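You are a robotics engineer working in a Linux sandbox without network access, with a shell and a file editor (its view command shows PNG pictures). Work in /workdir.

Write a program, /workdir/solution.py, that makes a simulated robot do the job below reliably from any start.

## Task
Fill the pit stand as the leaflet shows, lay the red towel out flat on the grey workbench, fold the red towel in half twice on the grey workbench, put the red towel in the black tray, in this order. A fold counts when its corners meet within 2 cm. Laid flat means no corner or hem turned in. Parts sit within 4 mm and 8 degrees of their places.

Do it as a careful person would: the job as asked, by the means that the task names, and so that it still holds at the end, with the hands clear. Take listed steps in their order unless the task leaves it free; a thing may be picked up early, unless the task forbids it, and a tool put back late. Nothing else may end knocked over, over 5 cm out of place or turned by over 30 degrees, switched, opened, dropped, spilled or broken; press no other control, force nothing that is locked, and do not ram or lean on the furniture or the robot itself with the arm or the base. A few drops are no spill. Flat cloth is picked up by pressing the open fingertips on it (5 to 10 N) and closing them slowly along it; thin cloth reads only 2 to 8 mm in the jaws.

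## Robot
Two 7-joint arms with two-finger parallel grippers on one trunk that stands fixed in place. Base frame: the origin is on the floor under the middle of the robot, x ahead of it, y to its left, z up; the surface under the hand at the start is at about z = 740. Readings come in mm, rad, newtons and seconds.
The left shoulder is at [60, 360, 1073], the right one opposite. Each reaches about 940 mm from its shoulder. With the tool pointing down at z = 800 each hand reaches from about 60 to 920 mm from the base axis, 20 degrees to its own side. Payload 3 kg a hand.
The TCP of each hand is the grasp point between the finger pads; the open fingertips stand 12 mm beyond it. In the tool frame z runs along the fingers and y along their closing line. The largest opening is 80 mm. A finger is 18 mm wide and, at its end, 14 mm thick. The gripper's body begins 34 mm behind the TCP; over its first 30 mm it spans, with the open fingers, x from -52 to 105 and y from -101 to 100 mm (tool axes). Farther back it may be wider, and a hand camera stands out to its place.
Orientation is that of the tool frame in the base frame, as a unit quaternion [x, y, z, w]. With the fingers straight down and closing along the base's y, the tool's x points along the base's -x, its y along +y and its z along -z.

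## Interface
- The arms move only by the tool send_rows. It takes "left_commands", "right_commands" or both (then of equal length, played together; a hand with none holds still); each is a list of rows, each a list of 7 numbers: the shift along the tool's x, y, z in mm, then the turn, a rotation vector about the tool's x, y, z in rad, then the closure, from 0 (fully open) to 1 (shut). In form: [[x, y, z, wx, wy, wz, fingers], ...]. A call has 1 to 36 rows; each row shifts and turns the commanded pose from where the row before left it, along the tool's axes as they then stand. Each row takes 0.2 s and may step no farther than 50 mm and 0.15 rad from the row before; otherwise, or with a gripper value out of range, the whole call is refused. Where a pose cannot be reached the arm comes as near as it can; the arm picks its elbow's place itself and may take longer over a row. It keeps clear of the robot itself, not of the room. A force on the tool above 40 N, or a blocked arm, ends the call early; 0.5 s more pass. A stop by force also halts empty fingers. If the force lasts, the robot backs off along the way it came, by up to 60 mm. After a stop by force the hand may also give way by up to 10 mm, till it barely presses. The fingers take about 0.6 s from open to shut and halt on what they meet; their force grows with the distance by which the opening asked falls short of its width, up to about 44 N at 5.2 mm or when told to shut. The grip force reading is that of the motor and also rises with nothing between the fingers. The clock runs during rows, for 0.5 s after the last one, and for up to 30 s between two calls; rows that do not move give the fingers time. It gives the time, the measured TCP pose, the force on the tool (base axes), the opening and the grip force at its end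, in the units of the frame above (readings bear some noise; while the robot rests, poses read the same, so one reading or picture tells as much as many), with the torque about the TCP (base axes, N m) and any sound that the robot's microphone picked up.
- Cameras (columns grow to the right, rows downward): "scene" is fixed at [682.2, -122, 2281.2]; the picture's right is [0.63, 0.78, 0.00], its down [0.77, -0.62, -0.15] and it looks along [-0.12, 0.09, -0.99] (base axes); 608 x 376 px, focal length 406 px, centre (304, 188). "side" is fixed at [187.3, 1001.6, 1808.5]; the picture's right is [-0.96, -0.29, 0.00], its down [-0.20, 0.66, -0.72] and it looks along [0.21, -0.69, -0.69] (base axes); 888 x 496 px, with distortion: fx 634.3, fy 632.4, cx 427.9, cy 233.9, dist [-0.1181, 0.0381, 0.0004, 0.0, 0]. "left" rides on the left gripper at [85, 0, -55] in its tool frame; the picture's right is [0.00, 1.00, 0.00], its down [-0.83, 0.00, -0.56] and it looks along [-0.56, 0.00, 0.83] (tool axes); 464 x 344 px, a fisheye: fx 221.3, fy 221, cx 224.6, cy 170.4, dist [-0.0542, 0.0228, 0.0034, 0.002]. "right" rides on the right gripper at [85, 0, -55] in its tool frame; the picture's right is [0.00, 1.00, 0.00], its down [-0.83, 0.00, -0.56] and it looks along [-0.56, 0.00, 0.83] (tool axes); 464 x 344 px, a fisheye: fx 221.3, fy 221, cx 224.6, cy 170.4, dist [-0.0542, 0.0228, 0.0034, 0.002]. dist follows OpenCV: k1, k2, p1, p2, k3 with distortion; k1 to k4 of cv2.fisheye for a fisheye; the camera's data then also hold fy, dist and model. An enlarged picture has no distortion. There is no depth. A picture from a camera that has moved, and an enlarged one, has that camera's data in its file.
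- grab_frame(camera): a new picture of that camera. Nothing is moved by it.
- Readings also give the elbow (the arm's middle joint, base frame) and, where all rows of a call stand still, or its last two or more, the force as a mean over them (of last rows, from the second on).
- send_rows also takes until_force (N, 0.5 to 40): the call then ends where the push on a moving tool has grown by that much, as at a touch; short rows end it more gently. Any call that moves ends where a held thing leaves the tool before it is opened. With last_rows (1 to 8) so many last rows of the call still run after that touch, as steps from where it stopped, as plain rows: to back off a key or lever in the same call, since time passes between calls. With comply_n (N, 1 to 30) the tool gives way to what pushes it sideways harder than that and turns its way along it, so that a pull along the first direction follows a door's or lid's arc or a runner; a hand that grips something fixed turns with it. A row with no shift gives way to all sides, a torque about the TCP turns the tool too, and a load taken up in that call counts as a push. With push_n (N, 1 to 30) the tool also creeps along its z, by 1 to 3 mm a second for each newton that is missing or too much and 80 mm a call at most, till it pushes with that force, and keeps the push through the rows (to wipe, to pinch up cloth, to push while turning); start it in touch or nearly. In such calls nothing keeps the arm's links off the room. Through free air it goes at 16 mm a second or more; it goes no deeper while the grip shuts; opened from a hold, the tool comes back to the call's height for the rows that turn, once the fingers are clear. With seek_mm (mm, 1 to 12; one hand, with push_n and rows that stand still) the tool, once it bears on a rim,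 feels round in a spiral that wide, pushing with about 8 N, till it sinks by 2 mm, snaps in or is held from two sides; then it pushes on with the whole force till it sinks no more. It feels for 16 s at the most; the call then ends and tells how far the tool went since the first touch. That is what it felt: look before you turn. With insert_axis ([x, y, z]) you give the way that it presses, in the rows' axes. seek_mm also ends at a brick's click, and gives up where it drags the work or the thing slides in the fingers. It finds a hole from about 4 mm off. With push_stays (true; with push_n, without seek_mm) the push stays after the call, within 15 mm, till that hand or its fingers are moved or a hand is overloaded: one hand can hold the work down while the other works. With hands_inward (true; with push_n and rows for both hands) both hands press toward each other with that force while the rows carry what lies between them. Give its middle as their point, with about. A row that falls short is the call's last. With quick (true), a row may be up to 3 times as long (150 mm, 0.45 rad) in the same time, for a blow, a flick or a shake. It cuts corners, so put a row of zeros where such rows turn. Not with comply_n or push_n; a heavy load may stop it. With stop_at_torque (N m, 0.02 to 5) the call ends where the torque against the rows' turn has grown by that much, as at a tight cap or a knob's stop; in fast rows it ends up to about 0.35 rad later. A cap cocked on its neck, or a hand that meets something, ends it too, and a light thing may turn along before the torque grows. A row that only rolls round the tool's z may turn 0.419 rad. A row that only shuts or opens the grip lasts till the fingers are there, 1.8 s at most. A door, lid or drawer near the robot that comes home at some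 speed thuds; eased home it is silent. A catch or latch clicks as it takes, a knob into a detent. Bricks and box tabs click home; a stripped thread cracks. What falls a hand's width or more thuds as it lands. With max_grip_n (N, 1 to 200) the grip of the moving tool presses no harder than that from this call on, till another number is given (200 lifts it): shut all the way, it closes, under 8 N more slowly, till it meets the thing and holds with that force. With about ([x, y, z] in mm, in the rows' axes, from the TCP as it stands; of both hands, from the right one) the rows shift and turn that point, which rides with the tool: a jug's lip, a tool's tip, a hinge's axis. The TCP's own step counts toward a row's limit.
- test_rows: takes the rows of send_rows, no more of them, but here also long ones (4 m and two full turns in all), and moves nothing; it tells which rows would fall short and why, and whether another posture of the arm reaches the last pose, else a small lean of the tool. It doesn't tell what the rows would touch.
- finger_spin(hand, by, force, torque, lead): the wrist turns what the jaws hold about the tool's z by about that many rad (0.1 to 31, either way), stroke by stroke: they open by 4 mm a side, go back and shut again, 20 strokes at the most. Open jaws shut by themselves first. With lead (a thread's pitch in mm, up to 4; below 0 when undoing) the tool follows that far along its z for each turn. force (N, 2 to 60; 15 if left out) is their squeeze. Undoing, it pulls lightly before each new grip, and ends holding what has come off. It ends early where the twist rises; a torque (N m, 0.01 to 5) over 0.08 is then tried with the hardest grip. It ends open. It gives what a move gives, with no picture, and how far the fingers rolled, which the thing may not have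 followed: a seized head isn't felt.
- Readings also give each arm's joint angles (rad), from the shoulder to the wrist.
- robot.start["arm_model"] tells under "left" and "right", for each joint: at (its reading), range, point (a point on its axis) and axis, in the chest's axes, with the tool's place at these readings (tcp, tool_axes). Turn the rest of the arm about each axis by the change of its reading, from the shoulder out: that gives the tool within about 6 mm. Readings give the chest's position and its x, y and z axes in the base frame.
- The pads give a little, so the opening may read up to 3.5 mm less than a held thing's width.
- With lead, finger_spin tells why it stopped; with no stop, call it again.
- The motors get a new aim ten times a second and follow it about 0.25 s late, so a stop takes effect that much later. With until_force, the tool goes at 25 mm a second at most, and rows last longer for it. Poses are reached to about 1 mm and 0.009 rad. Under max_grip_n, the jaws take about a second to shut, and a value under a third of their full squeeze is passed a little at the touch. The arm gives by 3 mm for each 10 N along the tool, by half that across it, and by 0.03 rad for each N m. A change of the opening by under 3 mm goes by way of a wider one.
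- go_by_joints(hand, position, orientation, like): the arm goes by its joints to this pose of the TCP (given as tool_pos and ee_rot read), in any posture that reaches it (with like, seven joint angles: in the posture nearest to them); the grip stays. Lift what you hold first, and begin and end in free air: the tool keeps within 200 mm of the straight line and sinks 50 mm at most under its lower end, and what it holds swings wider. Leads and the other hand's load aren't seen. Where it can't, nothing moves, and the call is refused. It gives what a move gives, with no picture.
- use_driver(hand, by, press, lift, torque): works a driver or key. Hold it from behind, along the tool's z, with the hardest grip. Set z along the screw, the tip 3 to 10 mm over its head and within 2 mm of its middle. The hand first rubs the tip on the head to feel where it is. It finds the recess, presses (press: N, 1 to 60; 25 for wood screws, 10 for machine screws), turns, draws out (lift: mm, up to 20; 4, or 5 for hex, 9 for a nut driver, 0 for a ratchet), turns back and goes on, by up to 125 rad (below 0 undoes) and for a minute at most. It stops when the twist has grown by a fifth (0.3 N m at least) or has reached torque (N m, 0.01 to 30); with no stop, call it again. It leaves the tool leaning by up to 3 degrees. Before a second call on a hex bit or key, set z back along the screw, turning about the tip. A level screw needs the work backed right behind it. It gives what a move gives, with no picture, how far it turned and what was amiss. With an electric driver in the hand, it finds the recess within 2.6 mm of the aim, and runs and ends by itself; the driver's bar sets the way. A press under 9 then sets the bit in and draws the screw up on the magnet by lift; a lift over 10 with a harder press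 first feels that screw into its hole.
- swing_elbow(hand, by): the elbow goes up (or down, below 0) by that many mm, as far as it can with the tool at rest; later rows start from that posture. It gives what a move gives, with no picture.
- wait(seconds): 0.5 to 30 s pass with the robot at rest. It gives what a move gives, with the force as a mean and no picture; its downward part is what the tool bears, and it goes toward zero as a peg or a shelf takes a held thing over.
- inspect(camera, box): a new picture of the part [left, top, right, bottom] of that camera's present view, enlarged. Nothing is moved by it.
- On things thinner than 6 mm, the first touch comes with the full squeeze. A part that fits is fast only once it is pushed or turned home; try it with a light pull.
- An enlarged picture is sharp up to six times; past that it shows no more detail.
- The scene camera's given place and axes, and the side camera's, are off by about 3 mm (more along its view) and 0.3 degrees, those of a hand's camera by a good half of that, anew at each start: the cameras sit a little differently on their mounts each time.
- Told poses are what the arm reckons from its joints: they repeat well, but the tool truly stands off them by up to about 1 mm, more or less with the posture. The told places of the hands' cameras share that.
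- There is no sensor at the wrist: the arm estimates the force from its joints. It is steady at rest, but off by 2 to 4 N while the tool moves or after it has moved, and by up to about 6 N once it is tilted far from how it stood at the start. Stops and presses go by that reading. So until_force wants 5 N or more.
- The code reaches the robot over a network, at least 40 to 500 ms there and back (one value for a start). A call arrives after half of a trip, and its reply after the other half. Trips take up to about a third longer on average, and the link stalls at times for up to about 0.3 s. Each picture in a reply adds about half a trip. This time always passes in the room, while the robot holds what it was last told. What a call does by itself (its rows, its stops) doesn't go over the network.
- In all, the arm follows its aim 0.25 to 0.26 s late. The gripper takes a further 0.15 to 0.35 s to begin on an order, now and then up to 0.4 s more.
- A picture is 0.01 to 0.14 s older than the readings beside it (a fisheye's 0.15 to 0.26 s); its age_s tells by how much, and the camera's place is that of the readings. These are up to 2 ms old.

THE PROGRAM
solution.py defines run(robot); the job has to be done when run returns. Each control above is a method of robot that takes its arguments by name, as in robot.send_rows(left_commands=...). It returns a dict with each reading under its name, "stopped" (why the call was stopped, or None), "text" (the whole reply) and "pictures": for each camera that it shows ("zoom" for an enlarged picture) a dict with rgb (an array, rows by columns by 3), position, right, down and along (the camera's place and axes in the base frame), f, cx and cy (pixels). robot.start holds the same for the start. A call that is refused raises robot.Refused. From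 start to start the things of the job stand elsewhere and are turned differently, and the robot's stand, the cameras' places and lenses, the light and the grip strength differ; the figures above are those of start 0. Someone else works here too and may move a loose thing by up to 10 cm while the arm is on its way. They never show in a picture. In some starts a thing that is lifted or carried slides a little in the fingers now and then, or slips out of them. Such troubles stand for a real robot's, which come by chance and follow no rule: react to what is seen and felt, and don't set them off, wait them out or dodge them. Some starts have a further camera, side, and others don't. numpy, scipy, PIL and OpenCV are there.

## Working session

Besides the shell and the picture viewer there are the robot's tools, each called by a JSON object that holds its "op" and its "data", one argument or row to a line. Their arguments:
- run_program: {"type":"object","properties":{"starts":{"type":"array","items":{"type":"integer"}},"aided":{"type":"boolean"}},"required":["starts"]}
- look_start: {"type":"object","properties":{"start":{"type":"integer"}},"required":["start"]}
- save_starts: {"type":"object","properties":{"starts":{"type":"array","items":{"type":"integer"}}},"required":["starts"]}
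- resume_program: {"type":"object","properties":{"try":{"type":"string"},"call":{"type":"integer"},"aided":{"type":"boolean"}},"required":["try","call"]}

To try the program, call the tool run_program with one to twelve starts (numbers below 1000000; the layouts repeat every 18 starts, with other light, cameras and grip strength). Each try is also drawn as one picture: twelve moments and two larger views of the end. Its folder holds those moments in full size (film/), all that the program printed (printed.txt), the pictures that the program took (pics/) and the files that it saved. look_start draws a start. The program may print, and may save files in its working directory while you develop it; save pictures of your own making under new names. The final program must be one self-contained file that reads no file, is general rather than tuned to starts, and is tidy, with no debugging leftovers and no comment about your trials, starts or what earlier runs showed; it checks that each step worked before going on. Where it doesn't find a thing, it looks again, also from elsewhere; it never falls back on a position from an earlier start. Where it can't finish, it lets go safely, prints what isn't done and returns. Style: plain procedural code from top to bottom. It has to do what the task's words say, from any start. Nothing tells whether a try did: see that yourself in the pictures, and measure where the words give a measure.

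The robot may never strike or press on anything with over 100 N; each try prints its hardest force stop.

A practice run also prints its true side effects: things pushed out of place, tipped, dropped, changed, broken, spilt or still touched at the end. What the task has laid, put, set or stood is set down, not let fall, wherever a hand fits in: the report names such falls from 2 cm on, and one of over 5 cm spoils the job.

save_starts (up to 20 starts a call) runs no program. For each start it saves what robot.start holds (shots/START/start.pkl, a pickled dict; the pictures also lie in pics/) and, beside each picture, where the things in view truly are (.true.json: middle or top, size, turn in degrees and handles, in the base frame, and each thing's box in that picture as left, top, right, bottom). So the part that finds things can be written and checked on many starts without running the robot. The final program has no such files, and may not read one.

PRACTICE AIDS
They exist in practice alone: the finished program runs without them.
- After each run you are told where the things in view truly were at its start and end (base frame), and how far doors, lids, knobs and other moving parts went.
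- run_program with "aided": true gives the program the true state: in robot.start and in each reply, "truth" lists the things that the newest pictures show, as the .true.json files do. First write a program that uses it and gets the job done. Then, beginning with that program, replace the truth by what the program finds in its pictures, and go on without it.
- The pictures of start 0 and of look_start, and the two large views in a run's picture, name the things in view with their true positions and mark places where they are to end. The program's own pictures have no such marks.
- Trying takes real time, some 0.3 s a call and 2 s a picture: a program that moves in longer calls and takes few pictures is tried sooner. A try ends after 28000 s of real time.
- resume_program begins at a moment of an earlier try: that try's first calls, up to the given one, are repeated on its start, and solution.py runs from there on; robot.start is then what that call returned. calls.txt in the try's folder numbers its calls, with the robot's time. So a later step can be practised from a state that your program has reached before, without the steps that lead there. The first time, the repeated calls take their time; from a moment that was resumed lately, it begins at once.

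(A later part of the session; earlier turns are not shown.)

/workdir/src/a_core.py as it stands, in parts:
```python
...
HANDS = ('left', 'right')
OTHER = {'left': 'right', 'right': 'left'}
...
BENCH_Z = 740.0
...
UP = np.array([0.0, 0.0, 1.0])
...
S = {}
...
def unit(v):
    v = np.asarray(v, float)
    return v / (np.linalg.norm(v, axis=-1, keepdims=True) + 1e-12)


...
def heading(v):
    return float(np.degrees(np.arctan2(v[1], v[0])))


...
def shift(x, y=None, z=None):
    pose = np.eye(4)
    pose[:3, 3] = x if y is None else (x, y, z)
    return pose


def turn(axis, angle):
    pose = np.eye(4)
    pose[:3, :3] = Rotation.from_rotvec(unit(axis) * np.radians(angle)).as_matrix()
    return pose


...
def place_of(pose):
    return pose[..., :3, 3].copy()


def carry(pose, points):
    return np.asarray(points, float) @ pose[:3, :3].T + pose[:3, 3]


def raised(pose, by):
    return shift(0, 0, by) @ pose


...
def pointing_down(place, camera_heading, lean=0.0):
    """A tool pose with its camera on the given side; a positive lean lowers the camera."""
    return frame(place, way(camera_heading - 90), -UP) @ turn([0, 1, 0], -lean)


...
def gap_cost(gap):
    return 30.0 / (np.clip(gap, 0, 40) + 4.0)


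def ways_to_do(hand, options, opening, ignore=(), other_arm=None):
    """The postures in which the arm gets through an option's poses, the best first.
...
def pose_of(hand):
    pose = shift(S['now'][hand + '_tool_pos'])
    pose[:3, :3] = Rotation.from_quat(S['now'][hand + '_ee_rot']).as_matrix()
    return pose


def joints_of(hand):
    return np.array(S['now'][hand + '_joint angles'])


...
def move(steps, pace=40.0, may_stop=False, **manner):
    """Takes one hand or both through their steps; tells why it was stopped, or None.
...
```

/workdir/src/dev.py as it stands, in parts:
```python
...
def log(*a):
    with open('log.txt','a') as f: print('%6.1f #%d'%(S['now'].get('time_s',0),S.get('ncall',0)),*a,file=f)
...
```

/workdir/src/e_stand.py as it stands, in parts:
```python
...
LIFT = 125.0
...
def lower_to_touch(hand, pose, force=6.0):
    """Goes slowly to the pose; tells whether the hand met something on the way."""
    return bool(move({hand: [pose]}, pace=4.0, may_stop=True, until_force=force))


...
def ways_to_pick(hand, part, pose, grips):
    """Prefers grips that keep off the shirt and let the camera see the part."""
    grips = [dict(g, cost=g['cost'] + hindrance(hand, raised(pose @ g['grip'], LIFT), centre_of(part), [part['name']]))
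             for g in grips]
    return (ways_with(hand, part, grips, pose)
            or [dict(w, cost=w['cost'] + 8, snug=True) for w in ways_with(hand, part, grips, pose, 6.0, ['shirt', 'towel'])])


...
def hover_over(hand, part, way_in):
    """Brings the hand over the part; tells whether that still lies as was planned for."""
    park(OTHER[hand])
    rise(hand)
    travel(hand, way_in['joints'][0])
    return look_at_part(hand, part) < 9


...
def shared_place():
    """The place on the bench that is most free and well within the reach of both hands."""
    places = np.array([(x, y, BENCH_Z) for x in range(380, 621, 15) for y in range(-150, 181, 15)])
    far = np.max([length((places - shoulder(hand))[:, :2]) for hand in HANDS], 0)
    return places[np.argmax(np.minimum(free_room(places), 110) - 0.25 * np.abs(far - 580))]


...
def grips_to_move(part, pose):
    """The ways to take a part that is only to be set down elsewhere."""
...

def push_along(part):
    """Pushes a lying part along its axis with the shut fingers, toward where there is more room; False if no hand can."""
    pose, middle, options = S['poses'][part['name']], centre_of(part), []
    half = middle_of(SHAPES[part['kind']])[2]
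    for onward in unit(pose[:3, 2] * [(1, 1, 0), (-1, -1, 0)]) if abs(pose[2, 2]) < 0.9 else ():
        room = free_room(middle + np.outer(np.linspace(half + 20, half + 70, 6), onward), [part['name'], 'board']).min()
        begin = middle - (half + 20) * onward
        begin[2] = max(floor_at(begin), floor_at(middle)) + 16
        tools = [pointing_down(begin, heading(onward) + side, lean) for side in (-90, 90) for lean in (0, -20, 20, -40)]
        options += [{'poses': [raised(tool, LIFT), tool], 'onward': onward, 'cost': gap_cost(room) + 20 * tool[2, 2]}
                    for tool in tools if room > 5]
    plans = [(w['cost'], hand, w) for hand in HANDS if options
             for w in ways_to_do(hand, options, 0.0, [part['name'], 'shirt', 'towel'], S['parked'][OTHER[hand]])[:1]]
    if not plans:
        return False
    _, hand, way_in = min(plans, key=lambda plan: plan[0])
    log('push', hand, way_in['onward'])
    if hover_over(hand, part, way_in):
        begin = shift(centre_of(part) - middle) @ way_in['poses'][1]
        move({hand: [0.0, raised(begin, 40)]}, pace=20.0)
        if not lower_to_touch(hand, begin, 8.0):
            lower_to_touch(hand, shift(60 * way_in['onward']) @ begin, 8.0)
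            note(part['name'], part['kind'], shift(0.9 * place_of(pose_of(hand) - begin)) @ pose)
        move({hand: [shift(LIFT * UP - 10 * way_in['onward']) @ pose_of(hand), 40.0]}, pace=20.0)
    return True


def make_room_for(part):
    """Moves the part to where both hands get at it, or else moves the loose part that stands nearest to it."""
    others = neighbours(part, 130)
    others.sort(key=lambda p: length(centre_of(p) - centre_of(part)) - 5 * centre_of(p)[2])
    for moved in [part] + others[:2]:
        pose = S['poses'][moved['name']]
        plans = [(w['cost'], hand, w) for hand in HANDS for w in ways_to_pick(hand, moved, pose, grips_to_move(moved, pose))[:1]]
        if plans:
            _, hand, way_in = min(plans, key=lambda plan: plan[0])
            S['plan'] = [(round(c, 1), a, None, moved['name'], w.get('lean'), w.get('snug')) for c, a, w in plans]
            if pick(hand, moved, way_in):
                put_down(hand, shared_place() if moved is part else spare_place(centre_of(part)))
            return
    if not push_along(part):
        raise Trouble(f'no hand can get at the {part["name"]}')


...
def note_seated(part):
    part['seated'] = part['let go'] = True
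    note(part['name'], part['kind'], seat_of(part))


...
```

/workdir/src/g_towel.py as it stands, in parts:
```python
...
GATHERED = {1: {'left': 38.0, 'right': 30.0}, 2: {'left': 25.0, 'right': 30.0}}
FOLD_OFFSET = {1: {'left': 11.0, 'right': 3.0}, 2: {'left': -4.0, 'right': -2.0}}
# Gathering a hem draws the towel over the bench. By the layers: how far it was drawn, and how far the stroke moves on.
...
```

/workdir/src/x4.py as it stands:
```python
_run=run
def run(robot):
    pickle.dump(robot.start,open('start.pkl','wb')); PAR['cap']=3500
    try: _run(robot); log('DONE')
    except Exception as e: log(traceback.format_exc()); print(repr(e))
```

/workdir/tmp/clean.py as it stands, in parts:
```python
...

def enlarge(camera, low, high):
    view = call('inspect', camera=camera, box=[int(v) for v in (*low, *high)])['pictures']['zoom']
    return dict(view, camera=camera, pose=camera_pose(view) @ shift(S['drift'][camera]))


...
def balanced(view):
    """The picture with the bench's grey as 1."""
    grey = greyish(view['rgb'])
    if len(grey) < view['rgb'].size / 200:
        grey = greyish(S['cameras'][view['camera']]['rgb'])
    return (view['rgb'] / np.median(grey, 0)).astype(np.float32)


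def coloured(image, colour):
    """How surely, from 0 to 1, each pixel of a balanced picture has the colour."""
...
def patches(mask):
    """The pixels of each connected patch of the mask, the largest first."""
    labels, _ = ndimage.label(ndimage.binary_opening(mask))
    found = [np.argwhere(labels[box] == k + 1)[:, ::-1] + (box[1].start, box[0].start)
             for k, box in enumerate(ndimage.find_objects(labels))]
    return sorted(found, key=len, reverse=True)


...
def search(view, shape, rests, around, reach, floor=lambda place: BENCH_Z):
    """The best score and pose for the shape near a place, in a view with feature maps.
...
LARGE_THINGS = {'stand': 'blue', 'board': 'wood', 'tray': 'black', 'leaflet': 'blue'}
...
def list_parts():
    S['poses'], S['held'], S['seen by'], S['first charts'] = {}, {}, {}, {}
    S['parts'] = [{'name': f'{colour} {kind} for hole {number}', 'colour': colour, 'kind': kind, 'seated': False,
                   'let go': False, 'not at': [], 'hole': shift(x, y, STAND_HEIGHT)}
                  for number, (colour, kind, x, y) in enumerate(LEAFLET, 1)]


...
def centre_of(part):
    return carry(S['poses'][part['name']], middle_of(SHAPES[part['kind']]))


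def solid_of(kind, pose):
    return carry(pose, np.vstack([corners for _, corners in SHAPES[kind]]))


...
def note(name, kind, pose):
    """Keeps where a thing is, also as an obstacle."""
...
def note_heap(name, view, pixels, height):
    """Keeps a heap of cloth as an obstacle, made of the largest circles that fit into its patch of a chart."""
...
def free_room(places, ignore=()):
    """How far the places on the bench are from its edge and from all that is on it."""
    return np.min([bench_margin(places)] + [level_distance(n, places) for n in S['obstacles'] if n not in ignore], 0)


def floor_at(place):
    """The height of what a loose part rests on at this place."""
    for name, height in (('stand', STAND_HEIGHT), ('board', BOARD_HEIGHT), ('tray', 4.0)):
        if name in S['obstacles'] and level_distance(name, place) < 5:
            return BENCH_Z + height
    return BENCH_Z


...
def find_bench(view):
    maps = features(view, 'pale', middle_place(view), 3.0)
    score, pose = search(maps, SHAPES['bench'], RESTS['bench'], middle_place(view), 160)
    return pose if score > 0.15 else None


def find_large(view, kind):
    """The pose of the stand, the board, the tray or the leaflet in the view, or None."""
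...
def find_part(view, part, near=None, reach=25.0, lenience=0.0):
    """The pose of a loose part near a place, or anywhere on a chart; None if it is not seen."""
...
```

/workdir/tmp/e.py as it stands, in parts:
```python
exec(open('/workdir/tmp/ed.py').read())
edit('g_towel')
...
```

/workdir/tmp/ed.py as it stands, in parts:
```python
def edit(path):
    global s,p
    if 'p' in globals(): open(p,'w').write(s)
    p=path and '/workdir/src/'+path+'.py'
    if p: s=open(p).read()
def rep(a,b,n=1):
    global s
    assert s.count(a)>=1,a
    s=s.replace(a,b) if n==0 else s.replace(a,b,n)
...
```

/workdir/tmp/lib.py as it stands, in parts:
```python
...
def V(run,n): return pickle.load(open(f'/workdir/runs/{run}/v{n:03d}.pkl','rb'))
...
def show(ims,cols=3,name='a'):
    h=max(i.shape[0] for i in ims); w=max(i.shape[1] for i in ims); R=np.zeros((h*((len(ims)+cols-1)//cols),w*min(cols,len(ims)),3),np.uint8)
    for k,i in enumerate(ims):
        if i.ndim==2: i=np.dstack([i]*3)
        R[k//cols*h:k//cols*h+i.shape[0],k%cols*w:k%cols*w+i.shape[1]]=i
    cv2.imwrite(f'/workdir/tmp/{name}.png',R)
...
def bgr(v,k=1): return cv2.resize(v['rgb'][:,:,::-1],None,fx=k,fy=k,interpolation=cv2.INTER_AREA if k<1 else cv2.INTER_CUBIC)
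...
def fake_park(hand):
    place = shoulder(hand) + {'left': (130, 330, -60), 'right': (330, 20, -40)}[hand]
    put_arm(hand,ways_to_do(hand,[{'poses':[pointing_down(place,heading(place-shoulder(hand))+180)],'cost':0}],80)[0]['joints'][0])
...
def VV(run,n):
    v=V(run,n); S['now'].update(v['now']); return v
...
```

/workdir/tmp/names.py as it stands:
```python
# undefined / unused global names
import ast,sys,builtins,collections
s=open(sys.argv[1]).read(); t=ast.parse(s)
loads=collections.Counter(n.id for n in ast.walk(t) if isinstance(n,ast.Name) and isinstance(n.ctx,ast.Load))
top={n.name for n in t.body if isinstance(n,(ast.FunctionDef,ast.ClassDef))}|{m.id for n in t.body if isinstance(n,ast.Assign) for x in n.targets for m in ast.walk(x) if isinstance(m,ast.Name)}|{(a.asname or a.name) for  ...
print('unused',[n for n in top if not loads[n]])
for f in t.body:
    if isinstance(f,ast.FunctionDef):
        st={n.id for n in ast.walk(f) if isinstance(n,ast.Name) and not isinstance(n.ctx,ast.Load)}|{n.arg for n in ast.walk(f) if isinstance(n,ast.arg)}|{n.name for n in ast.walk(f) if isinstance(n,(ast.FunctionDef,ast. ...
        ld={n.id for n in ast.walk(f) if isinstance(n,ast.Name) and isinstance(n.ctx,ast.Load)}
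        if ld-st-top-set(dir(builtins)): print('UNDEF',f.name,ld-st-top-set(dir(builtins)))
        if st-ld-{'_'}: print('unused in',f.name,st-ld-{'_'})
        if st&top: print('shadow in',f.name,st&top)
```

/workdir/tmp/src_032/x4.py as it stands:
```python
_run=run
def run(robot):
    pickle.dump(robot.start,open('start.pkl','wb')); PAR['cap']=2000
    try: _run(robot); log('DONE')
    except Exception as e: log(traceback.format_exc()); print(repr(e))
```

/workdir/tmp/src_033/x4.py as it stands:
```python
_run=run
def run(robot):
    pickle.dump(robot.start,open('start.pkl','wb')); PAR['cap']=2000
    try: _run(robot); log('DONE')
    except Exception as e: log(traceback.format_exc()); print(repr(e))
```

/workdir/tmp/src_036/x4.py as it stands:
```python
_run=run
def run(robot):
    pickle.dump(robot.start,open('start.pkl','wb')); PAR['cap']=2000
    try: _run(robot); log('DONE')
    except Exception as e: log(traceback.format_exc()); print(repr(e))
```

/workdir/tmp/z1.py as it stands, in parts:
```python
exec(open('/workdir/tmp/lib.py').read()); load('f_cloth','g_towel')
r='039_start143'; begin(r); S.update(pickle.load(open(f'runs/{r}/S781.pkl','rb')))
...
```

```bash
cd /workdir && export OMP_NUM_THREADS=1 && grep -n "^GATHERED\|^FOLD_OFFSET\|^INTO" tmp/src_036/g_towel.py; cat > tmp/z2.py <<'E'
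import re,glob,ast,numpy as np,sys
np.set_printoptions(precision=0,suppress=True,linewidth=200)
def rot(a): a=np.radians(a); return np.array([[np.cos(a),-np.sin(a)],[np.sin(a),np.cos(a)]])
rows=[]
for f in sorted(sum((glob.glob('runs/%s_*/log.txt'%p) for p in sys.argv[1:]),[])):
    L=open(f).read().split('\n'); last=None; order=None; tr=None; held=False; sheet=0
    for l in L:
        if ' sheet ' in l: sheet=float(re.search(r'\] (-?\d+) aside',l).group(1))
        if ' transfer ' in l:
            try: tr=float(l.split()[-1]); lean=re.search(r'\(.*?\)',l).group(0)
            except: tr=None
        m=re.search(r'TOWEL (\w+) ([\d.]+) top \S+ (\[\[.*\]\])',l)
        if not m: continue
        c=np.array(ast.literal_eval(m.group(3)),float)
        if m.group(1)=='seen' and float(m.group(2))>.93:
            d=c[:,:2]-c[:,:2].mean(0); order=[int(np.argmax(d@v)) for v in ((1,1),(1,-1),(-1,-1),(-1,1))]
            e=c[order[0]]+c[order[1]]-c[order[2]]-c[order[3]]; ang=np.degrees(np.arctan2(e[1],e[0]))
        if m.group(1)=='held': held=True; h=c
        elif m.group(1)=='seen':
            if held and order and tr:
                b=(last[order][1:,:2]-last[order][0,:2])@rot(ang); a=(c[order][1:,:2]-c[order][0,:2])@rot(tr+135); hh=(h[order][1:,:2]-h[order][0,:2])@rot(ang)
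                D=lambda p:np.linalg.norm(np.vstack([p,[0,0]])[:,None]-np.vstack([p,[0,0]]),axis=2).max()
                print(f[5:-8].replace('start',''),lean,'turn %3.0f'%(tr+135-ang),b.ravel(),'pinch',(hh-b)[1],'d',(a-b).ravel(),'%.0f %.0f'%(D(b),D(a))); rows.append([tr+135-ang,*b.ravel(),*(a-b).ravel()])
            held=False; last=c
rows=np.array(rows); np.save('tmp/z2.npy',rows); np.set_printoptions(precision=1); print(np.median(rows,0)); print(rows.std(0))
E
python3 tmp/z2.py 03[3-9]
```

```text
15:GATHERED = {1: {'left': 38.0, 'right': 30.0}, 2: {'left': 26.0, 'right': 26.0}}
16:FOLD_OFFSET = {1: {'left': 11.0, 'right': 3.0}, 2: {'left': -7.0, 'right': -7.0}}
039_138 (-90, 0) turn  40 [-2.  5. -2. -2. -5.  8.] pinch [0. 0.] d [ 1. -6. -1. -5. -3. -4.] 10 12
039_139 (-90, 0) turn  40 [ -1.   5.  -1.   4. -16.   4.] pinch [0. 0.] d [ -0.  -7.   4. -14.   3.  -7.] 16 17
039_140 (-90, 0) turn  56 [ 4.  1.  9. -0. -5. -4.] pinch [1. 0.] d [ 1. -4.  1. -9. -1. -2.] 14 16
039_141 (-90, 0) turn  33 [ 3.  0.  7. -0. -1. -3.] pinch [-1. -1.] d [  2.  -3.   3. -18.  -1. -10.] 9 20
039_142 (-90, 0) turn  41 [ 2.  6. 12.  7. -3.  7.] pinch [0. 0.] d [ 0. -7. -2. -8. -2. -0.] 15 16
039_143 (-90, 0) turn  36 [ 4. -3.  7. -3. -3. -6.] pinch [0. 0.] d [-2. -4. -2. -7. -5.  2.] 10 14
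039_143 (-90, 0) turn  33 [  0.   1.   6.   2. -11.   2.] pinch [0. 0.] d [ -1.  -5.  -6. -10.  -6.  -5.] 17 17
039_143 (-90, 8) turn  32 [ 0.  2. -0. -3. -6. -7.] pinch [-1. -1.] d [  1.  -7.  -4. -17.  -8.  -8.] 11 21
039_143 (-90, 0) turn  33 [ -2.   3.   5.   5. -17.   8.] pinch [-1.  0.] d [ 1. -5. -2. -9. -0. -3.] 22 23
039_143 (-90, 0) turn  32 [ -6.   3.   7.  -2. -11.   2.] pinch [-2. -4.] d [  4.  -9.  -4. -28.  -7. -22.] 18 30
039_144 (-90, 0) turn  40 [-1. -7. -3. -7. -3. -5.] pinch [ 1. -1.] d [ -1.  -5.  -1. -16.  -3.  -8.] 8 23
039_145 (-90, 0) turn  40 [-1. -3. -1.  0. -2.  0.] pinch [-1. -1.] d [  0.  -7.  -7. -11. -10.  -9.] 3 15
039_146 (-90, 0) turn  40 [-1. -4. -7. -5. -4. -5.] pinch [0. 0.] d [ 2. -4. -1. -9.  2. -5.] 9 16
039_148 (-90, 0) turn  26 [ 3.  2.  7. -0. -2. -2.] pinch [-0. -1.] d [ -1.  -6.   3. -14.  -2. -11.] 9 18
039_149 (-90, 0) turn  39 [ 3. -7. -1.  2.  1. -3.] pinch [-0. -1.] d [  4.  -4.   4. -10.  -0.  -3.] 10 13
[ 38.6   0.1   1.4   4.8  -0.1  -4.   -1.9   0.8  -5.4  -0.9 -10.   -1.8  -5.2]
[6.5 2.6 4.1 5.3 3.7 5.2 5.  1.7 1.6 3.4 5.5 3.6 5.6]
```

```bash
cd /workdir && export OMP_NUM_THREADS=1 && cp -r src tmp/src_039 && python3 - <<'E'
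exec(open('/workdir/tmp/ed.py').read())
edit('b_cam')
rep('''def enlarge(camera, low, high):
''','''def enlarge(camera, low, high):
    """An enlarged picture of a box; pure black is kept for what a chart does not show."""
''')
rep("return dict(view, camera=camera, pose=","return dict(view, rgb=np.maximum(view['rgb'], 1), camera=camera, pose=")
edit('g_towel')
rep("{1: {'left': 38.0, 'right': 30.0}","{1: {'left': 36.0, 'right': 29.0}")
rep("2: {'left': -4.0, 'right': -2.0}}","2: {'left': -8.0, 'right': -4.0}}")
edit('e_stand')
edit(None)
s=open('src/e_stand.py').read()
a=s.index('def push_along'); b=s.index('def make_room_for')
s=s[:a]+'''def ways_to_move(part, pose):
    """Each hand's best way to take the part out of this pose, with its cost."""
    return [(w['cost'], hand, w) for hand in HANDS for w in ways_to_pick(hand, part, pose, grips_to_move(part, pose))[:1]]


def pushes(part):
    """The ways to push a lying part along or across its axis; best where a hand then gets at it, worst where it rolls."""
    pose, middle, options = S['poses'][part['name']], centre_of(part), []
    solid, ignore = solid_of(part['kind'], pose) - middle, [part['name']] + ['board'] * int(floor_at(middle) > BENCH_Z)
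    for bearing, far in itertools.product(range(0, 360, 90), (60, 35)):
        course = shift(middle) @ turn(UP, heading(pose[:3, 2]) + bearing)
        onward, (half, wide, _) = course[:3, 0], (solid @ course[:3, :3]).max(0)
        ahead = [(half + x, side * max(wide - 12, 0), 0) for x in np.linspace(15, far + 5, 6) for side in (-1, 0, 1)]
        room = free_room(carry(course, ahead), ignore).min()
        if room < 3:
            continue
        cost = (gap_cost(room) / 2 - 20 * bool(ways_to_move(part, shift(far * onward) @ pose))
                - far / 12 * (1 + onward @ unit(shared_place() - middle)) + 40 * (part['kind'] == 'tube' and bearing % 180 > 0))
        begin = middle - (half + 20) * onward
        begin[2] = max(floor_at(begin), floor_at(middle)) + 16
        for side, lean in itertools.product((-90, 90), (0, -20, 20, -40)):
            tool = pointing_down(begin, heading(pose[:3, 2]) + side, lean)
            options.append({'poses': [raised(tool, LIFT), tool], 'by': far * onward, 'cost': cost + abs(lean) / 10})
    return options


def push_clear(part):
    """Pushes a lying part with the shut fingers toward where there is more room; False if no hand can."""
    middle, options = centre_of(part), pushes(part) if abs(S['poses'][part['name']][2, 2]) < 0.9 else []
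    plans = [(w['cost'], hand, w) for hand in HANDS if options
             for w in ways_to_do(hand, options, 0.0, [part['name'], 'shirt', 'towel'], S['parked'][OTHER[hand]])[:1]]
    if not plans:
        return False
    _, hand, way_in = min(plans, key=lambda plan: plan[0])
    log('push', hand, way_in['by'])
    if hover_over(hand, part, way_in):
        begin = shift(centre_of(part) - middle) @ way_in['poses'][1]
        move({hand: [0.0, raised(begin, 40)]}, pace=20.0)
        if not lower_to_touch(hand, begin, 8.0):
            lower_to_touch(hand, shift(way_in['by']) @ begin, 8.0)
            note(part['name'], part['kind'], shift(0.9 * place_of(pose_of(hand) - begin)) @ S['poses'][part['name']])
        move({hand: [shift(LIFT * UP - 10 * unit(way_in['by'])) @ pose_of(hand), 40.0]}, pace=20.0)
    return True


'''+s[b:]
s=s.replace('''        pose = S['poses'][moved['name']]
        plans = [(w['cost'], hand, w) for hand in HANDS for w in ways_to_pick(hand, moved, pose, grips_to_move(moved, pose))[:1]]
''','''        plans = ways_to_move(moved, S['poses'][moved['name']])
''').replace('push_along(part)','push_clear(part)')
open('src/e_stand.py','w').write(s)
E
cat src/x6.py; sed -n '/^def gap_cost/,/^def best_pair/p' src/a_core.py
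cat > tmp/z3.py <<'E'
exec(open('/workdir/tmp/lib.py').read())
r='039_start147'; begin(r); list_parts(); v=VV(r,32); v=V(r,32)
for n in range(1,8):
    w=V(r,n)
    if w['camera']=='scene': break
for kind in ['bench',*LARGE_THINGS]:
    note(kind,kind,find_bench(w) if kind=='bench' else find_large(w,kind)); print(kind,place_of(S['poses'][kind]),heading(S['poses'][kind][:3,0]))
note_heap('shirt',w,patches(coloured(balanced(w),'orange')>.3)[0],70)
for p in S['parts'][:4]: note_seated(p)
for p in S['parts'][4:]:
    q=find_part(v,p)
    if q is not None: note(p['name'],p['kind'],q)
fake_park('right'); S['parked']['right']=joints_of('right'); fake_park('left'); S['parked']['left']=joints_of('left')
p=S['parts'][4]; print(centre_of(p)); t=time.time(); o=pushes(p); print(time.time()-t)
for x in o[::8]: print(x['by'],x['cost'])
for h in HANDS: print(h,[(w['by'],round(w['cost'],1)) for w in ways_to_do(h,o,0.0,[p['name'],'shirt','towel'],S['parked'][OTHER[h]])[:12]])
for dx in range(0,100,10): print(dx,len(ways_to_move(p,shift(-dx,0,0)@S['poses'][p['name']])))
show([bgr(v,.8)],1)
E
python3 tmp/z3.py
```

```text
def run(robot):
    global grips_to_move
    prepare(robot); read_cameras(); list_parts(); pickle.dump(robot.start,open('start.pkl','wb'))
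    try:
        survey(); look_down_on_stand(); P=S['parts']
        log('pushed',push_along(P[7])); look_at_part(max(HANDS,key=lambda h:-length(place_of(pose_of(h))-centre_of(P[7]))),P[7])
        for p,g in ((P[5],12),(P[8],88),(P[6],4)):
            grips_to_move=lambda part,pose:side_grips(part,pose,g)
            try: make_room_for(p)
            except Trouble as e: log('TROUBLE',e); free_hands()
            look_at_part(max(HANDS,key=lambda h:-length(place_of(pose_of(h))-centre_of(p))),p)
    except Exception as e: log(traceback.format_exc()); print(repr(e))
def gap_cost(gap):
    return 30.0 / (np.clip(gap, 0, 40) + 4.0)


def ways_to_do(hand, options, opening, ignore=(), other_arm=None):
    """The postures in which the arm gets through an option's poses, the best first.

    An option is a dict with 'poses' (equally many in each) and 'cost'. The other arm is given by its balls.
    After troubles, chance has a say, so that a way that has failed is not tried again and again.
    """
    arm = S['arms'][hand]
    swings = np.array([0, .4, -.4, .8, -.8, 1.2, -1.2, 1.6, -1.6])
    paths = np.array([np.concatenate([o['poses'][:1]] + [blend(a, b, (1 / 3, 2 / 3, 1)) for a, b
                                                          in zip(o['poses'], o['poses'][1:])]) for o in options])
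    which = np.repeat(np.arange(len(options)), len(swings))
    swing = np.tile(swings, len(options))
    first = paths[which, 0]
    wrist = first[:, :3, 3] - 207 * first[:, :3, 2] - shoulder(hand)
    bearing = np.arctan2(wrist[:, 1], wrist[:, 0])
    joints = np.tile([0, 0.3, 0, 2.1, 0, 0.9, 0], (len(which), 1))
    joints[:, 0] = -SIDE[hand] * (bearing + swing)
    joints[:, 2] = SIDE[hand] * swing
    roll = tool_poses(hand, joints)[:, :3, :3].transpose(0, 2, 1) @ first[:, :3, :3]
    joints[:, 6] = -SIDE[hand] * np.arctan2(roll[:, 1, 0] - roll[:, 0, 1], roll[:, 0, 0] + roll[:, 1, 1])
    joints, _ = solve_joints(hand, joints, first, 12, keep_first=True)
    middle = (arm['low'] + arm['high']) / 2
    joints = middle + wrap(joints - middle, 2 * np.pi)
    track, least = joints[:, None][:, :0], np.full(len(which), np.inf)
    for k in range(paths.shape[1]):
        joints, good = solve_joints(hand, joints, paths[which, k], 3)
        balls = ball_places(hand, joints, opening)
        least = np.minimum(least, room_gap(balls[:, :-LOAD_BALLS], ignore))
        if other_arm is not None:
            least = np.minimum(least, arms_gap(balls, other_arm))
        good &= (least > 0) & (joints > arm['low']).all(1) & (joints < arm['high']).all(1)
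        track = np.concatenate([track, joints[:, None]], 1)
        joints, track, least, which, swing = (a[good] for a in (joints, track, least, which, swing))
        if not len(which):
            return []
    slack = np.minimum(track - arm['low'], arm['high'] - track).min((1, 2))
    cost = (np.array([options[i]['cost'] for i in which]) + gap_cost(least) + np.abs(swing)
            + 0.2 / (np.minimum(slack, 0.5) + 0.06) + 0.15 * np.abs(track[:, 0] - joints_of(hand)).max(1)
            + 1.5 * S['troubles'] * S['chance'].random(len(options))[which])
    return [dict(options[which[i]], cost=cost[i], joints=track[i]) for i in np.argsort(cost)]


def best_pair(options, opening, ignore=()):
bench [679.48  81.25 740.  ] 0.24999999999974998
stand [336.21 375.32 740.  ] -85.31879791809426
board [538.73 330.76 740.  ] 90.3170658179
tray [ 406.73 -287.88  740.  ] 84.11452622666881
leaflet [751.53 262.81 740.  ] -94.07846371810064
[676.86 318.5  756.5 ]Traceback (most recent call last):
  File "/workdir/tmp/z3.py", line 14, in <module>
    p=S['parts'][4]; print(centre_of(p)); t=time.time(); o=pushes(p); print(time.time()-t)
                                                           ~~~~~~^^^
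  File "e_stand", line 339, in pushes
  File "e_stand", line 325, in ways_to_move
  File "e_stand", line 160, in ways_to_pick
  File "e_stand", line 146, in ways_with
  File "a_core", line 303, in ways_to_do
  File "a_core", line 263, in arms_gap
IndexError: too many indices for array: array is 1-dimensional, but 2 were indexed
```

View /workdir/tmp/a.png

```text
The path /workdir/tmp/a.png does not exist. Please provide a valid path.
```

```bash
cd /workdir && export OMP_NUM_THREADS=1 && sed -i "s/ S\['parked'\]\['right'\]=joints_of('right');//; s/; S\['parked'\]\['left'\]=joints_of('left')//; s/^for kind in \['bench'/w['pose']=shift(-9,9,0)@w['pose']\nfor kind in ['bench'/" tmp/z3.py && python3 tmp/z3.py
```

```text
bench [670.48  90.25 740.  ] 0.24999999999974998
stand [327.21 384.32 740.  ] -85.31879791809436
board [529.73 339.76 740.  ] 90.31706581790002
tray [ 397.73 -278.88  740.  ] 84.1145262266687
leaflet [742.53 271.81 740.  ] -94.07846371810062
[676.86 318.5  756.5 ]
6.013914346694946
[-3.9  59.87  0.  ] -20.362861404416293
[-2.27 34.93  0.  ] -0.06962369803071594
[-34.93  -2.27   0.  ] -23.037001562674266
[  3.9  -59.87   0.  ] -8.95532041377353
[  2.27 -34.93   0.  ] -5.081891453489104
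[34.93  2.27  0.  ] -0.394052055233189
left [(array([-34.93,  -2.27,   0.  ]), np.float64(-20.6)), (array([-34.93,  -2.27,   0.  ]), np.float64(-20.2)), (array([-34.93,  -2.27,   0.  ]), np.float64(-20.1)), (array([-34.93,  -2.27,   0.  ]), np.float64(-19.8)), (array([-34.93,  -2.27,   0.  ]), np.float64(-19.7)), (array([-34.93,  -2.27,   0.  ]), np.float64(-19.3)), (array([-34.93,  -2.27,   0.  ]), np.float64(-19.2)), (array([-34.93,  -2.27,   0.  ]), np.float64(-19.2)), (array([-3.9 , 59.87,  0.  ]), np.float64(-18.9)), (array([-34.93,  -2.27,   0.  ]), np.float64(-18.8)), (array([-34.93,  -2.27,   0.  ]), np.float64(-18.7)), (array([-3.9 , 59.87,  0.  ]), np.float64(-18.6))]
right []
0 0
10 1
20 1
30 1
40 1
50 1
60 2
70 2
80 2
90 2
```

View /workdir/tmp/a.png

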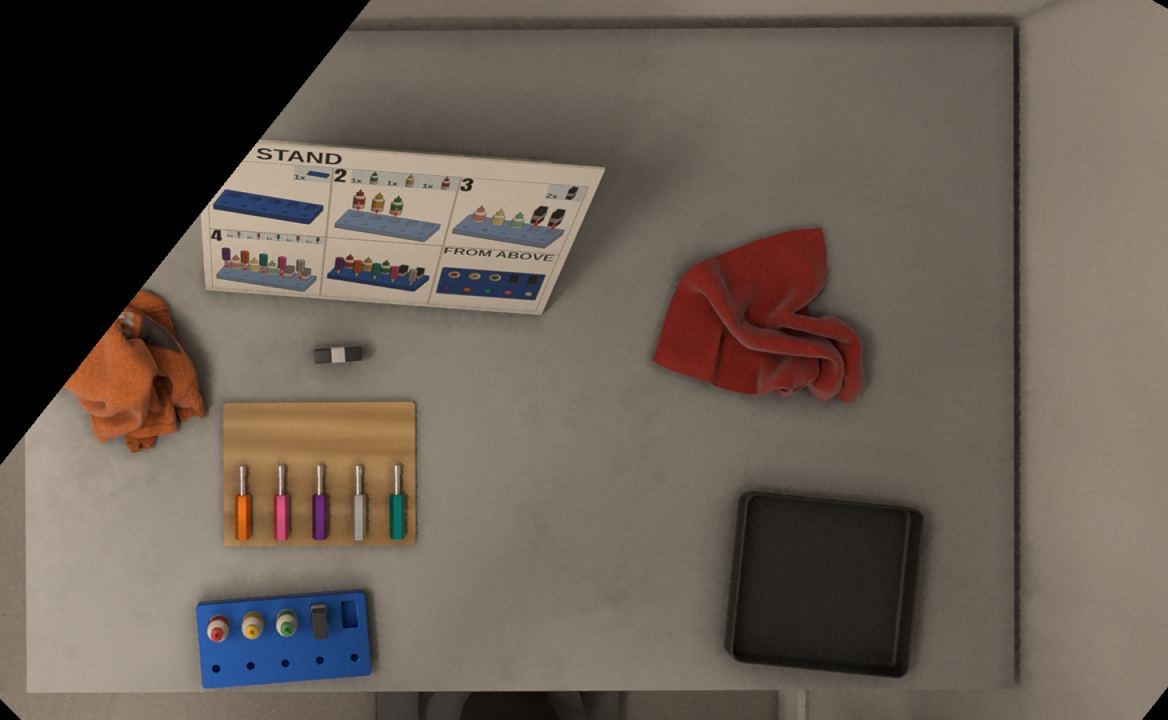

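```bash
cd /workdir && python3 - <<'E'
exec(open('/workdir/tmp/ed.py').read())
edit('e_stand')
rep("'by': far * onward,","'by': (far + 8) * onward,")
edit(None)
E
sed -i 's/=3500/=2800/' src/x4.py; ./mk a_core b_cam c_fit d_scene e_stand f_cloth g_towel h_run dev x4 && python3 tmp/names.py solution.py; ./final tmp/clean.py; df -h /workdir | tail -1
```

```text
unused ['peek', 'time']
shadow in outline {'run'}
unused in search {'place'}
shadow in refine {'spread'}
shadow in find_in_hand {'spread'}
shadow in spare_place {'apart'}
shadow in fit_stand {'spread'}
2516 lines; longest 135
/dev/vda        252G   25G   57G  31% /
```

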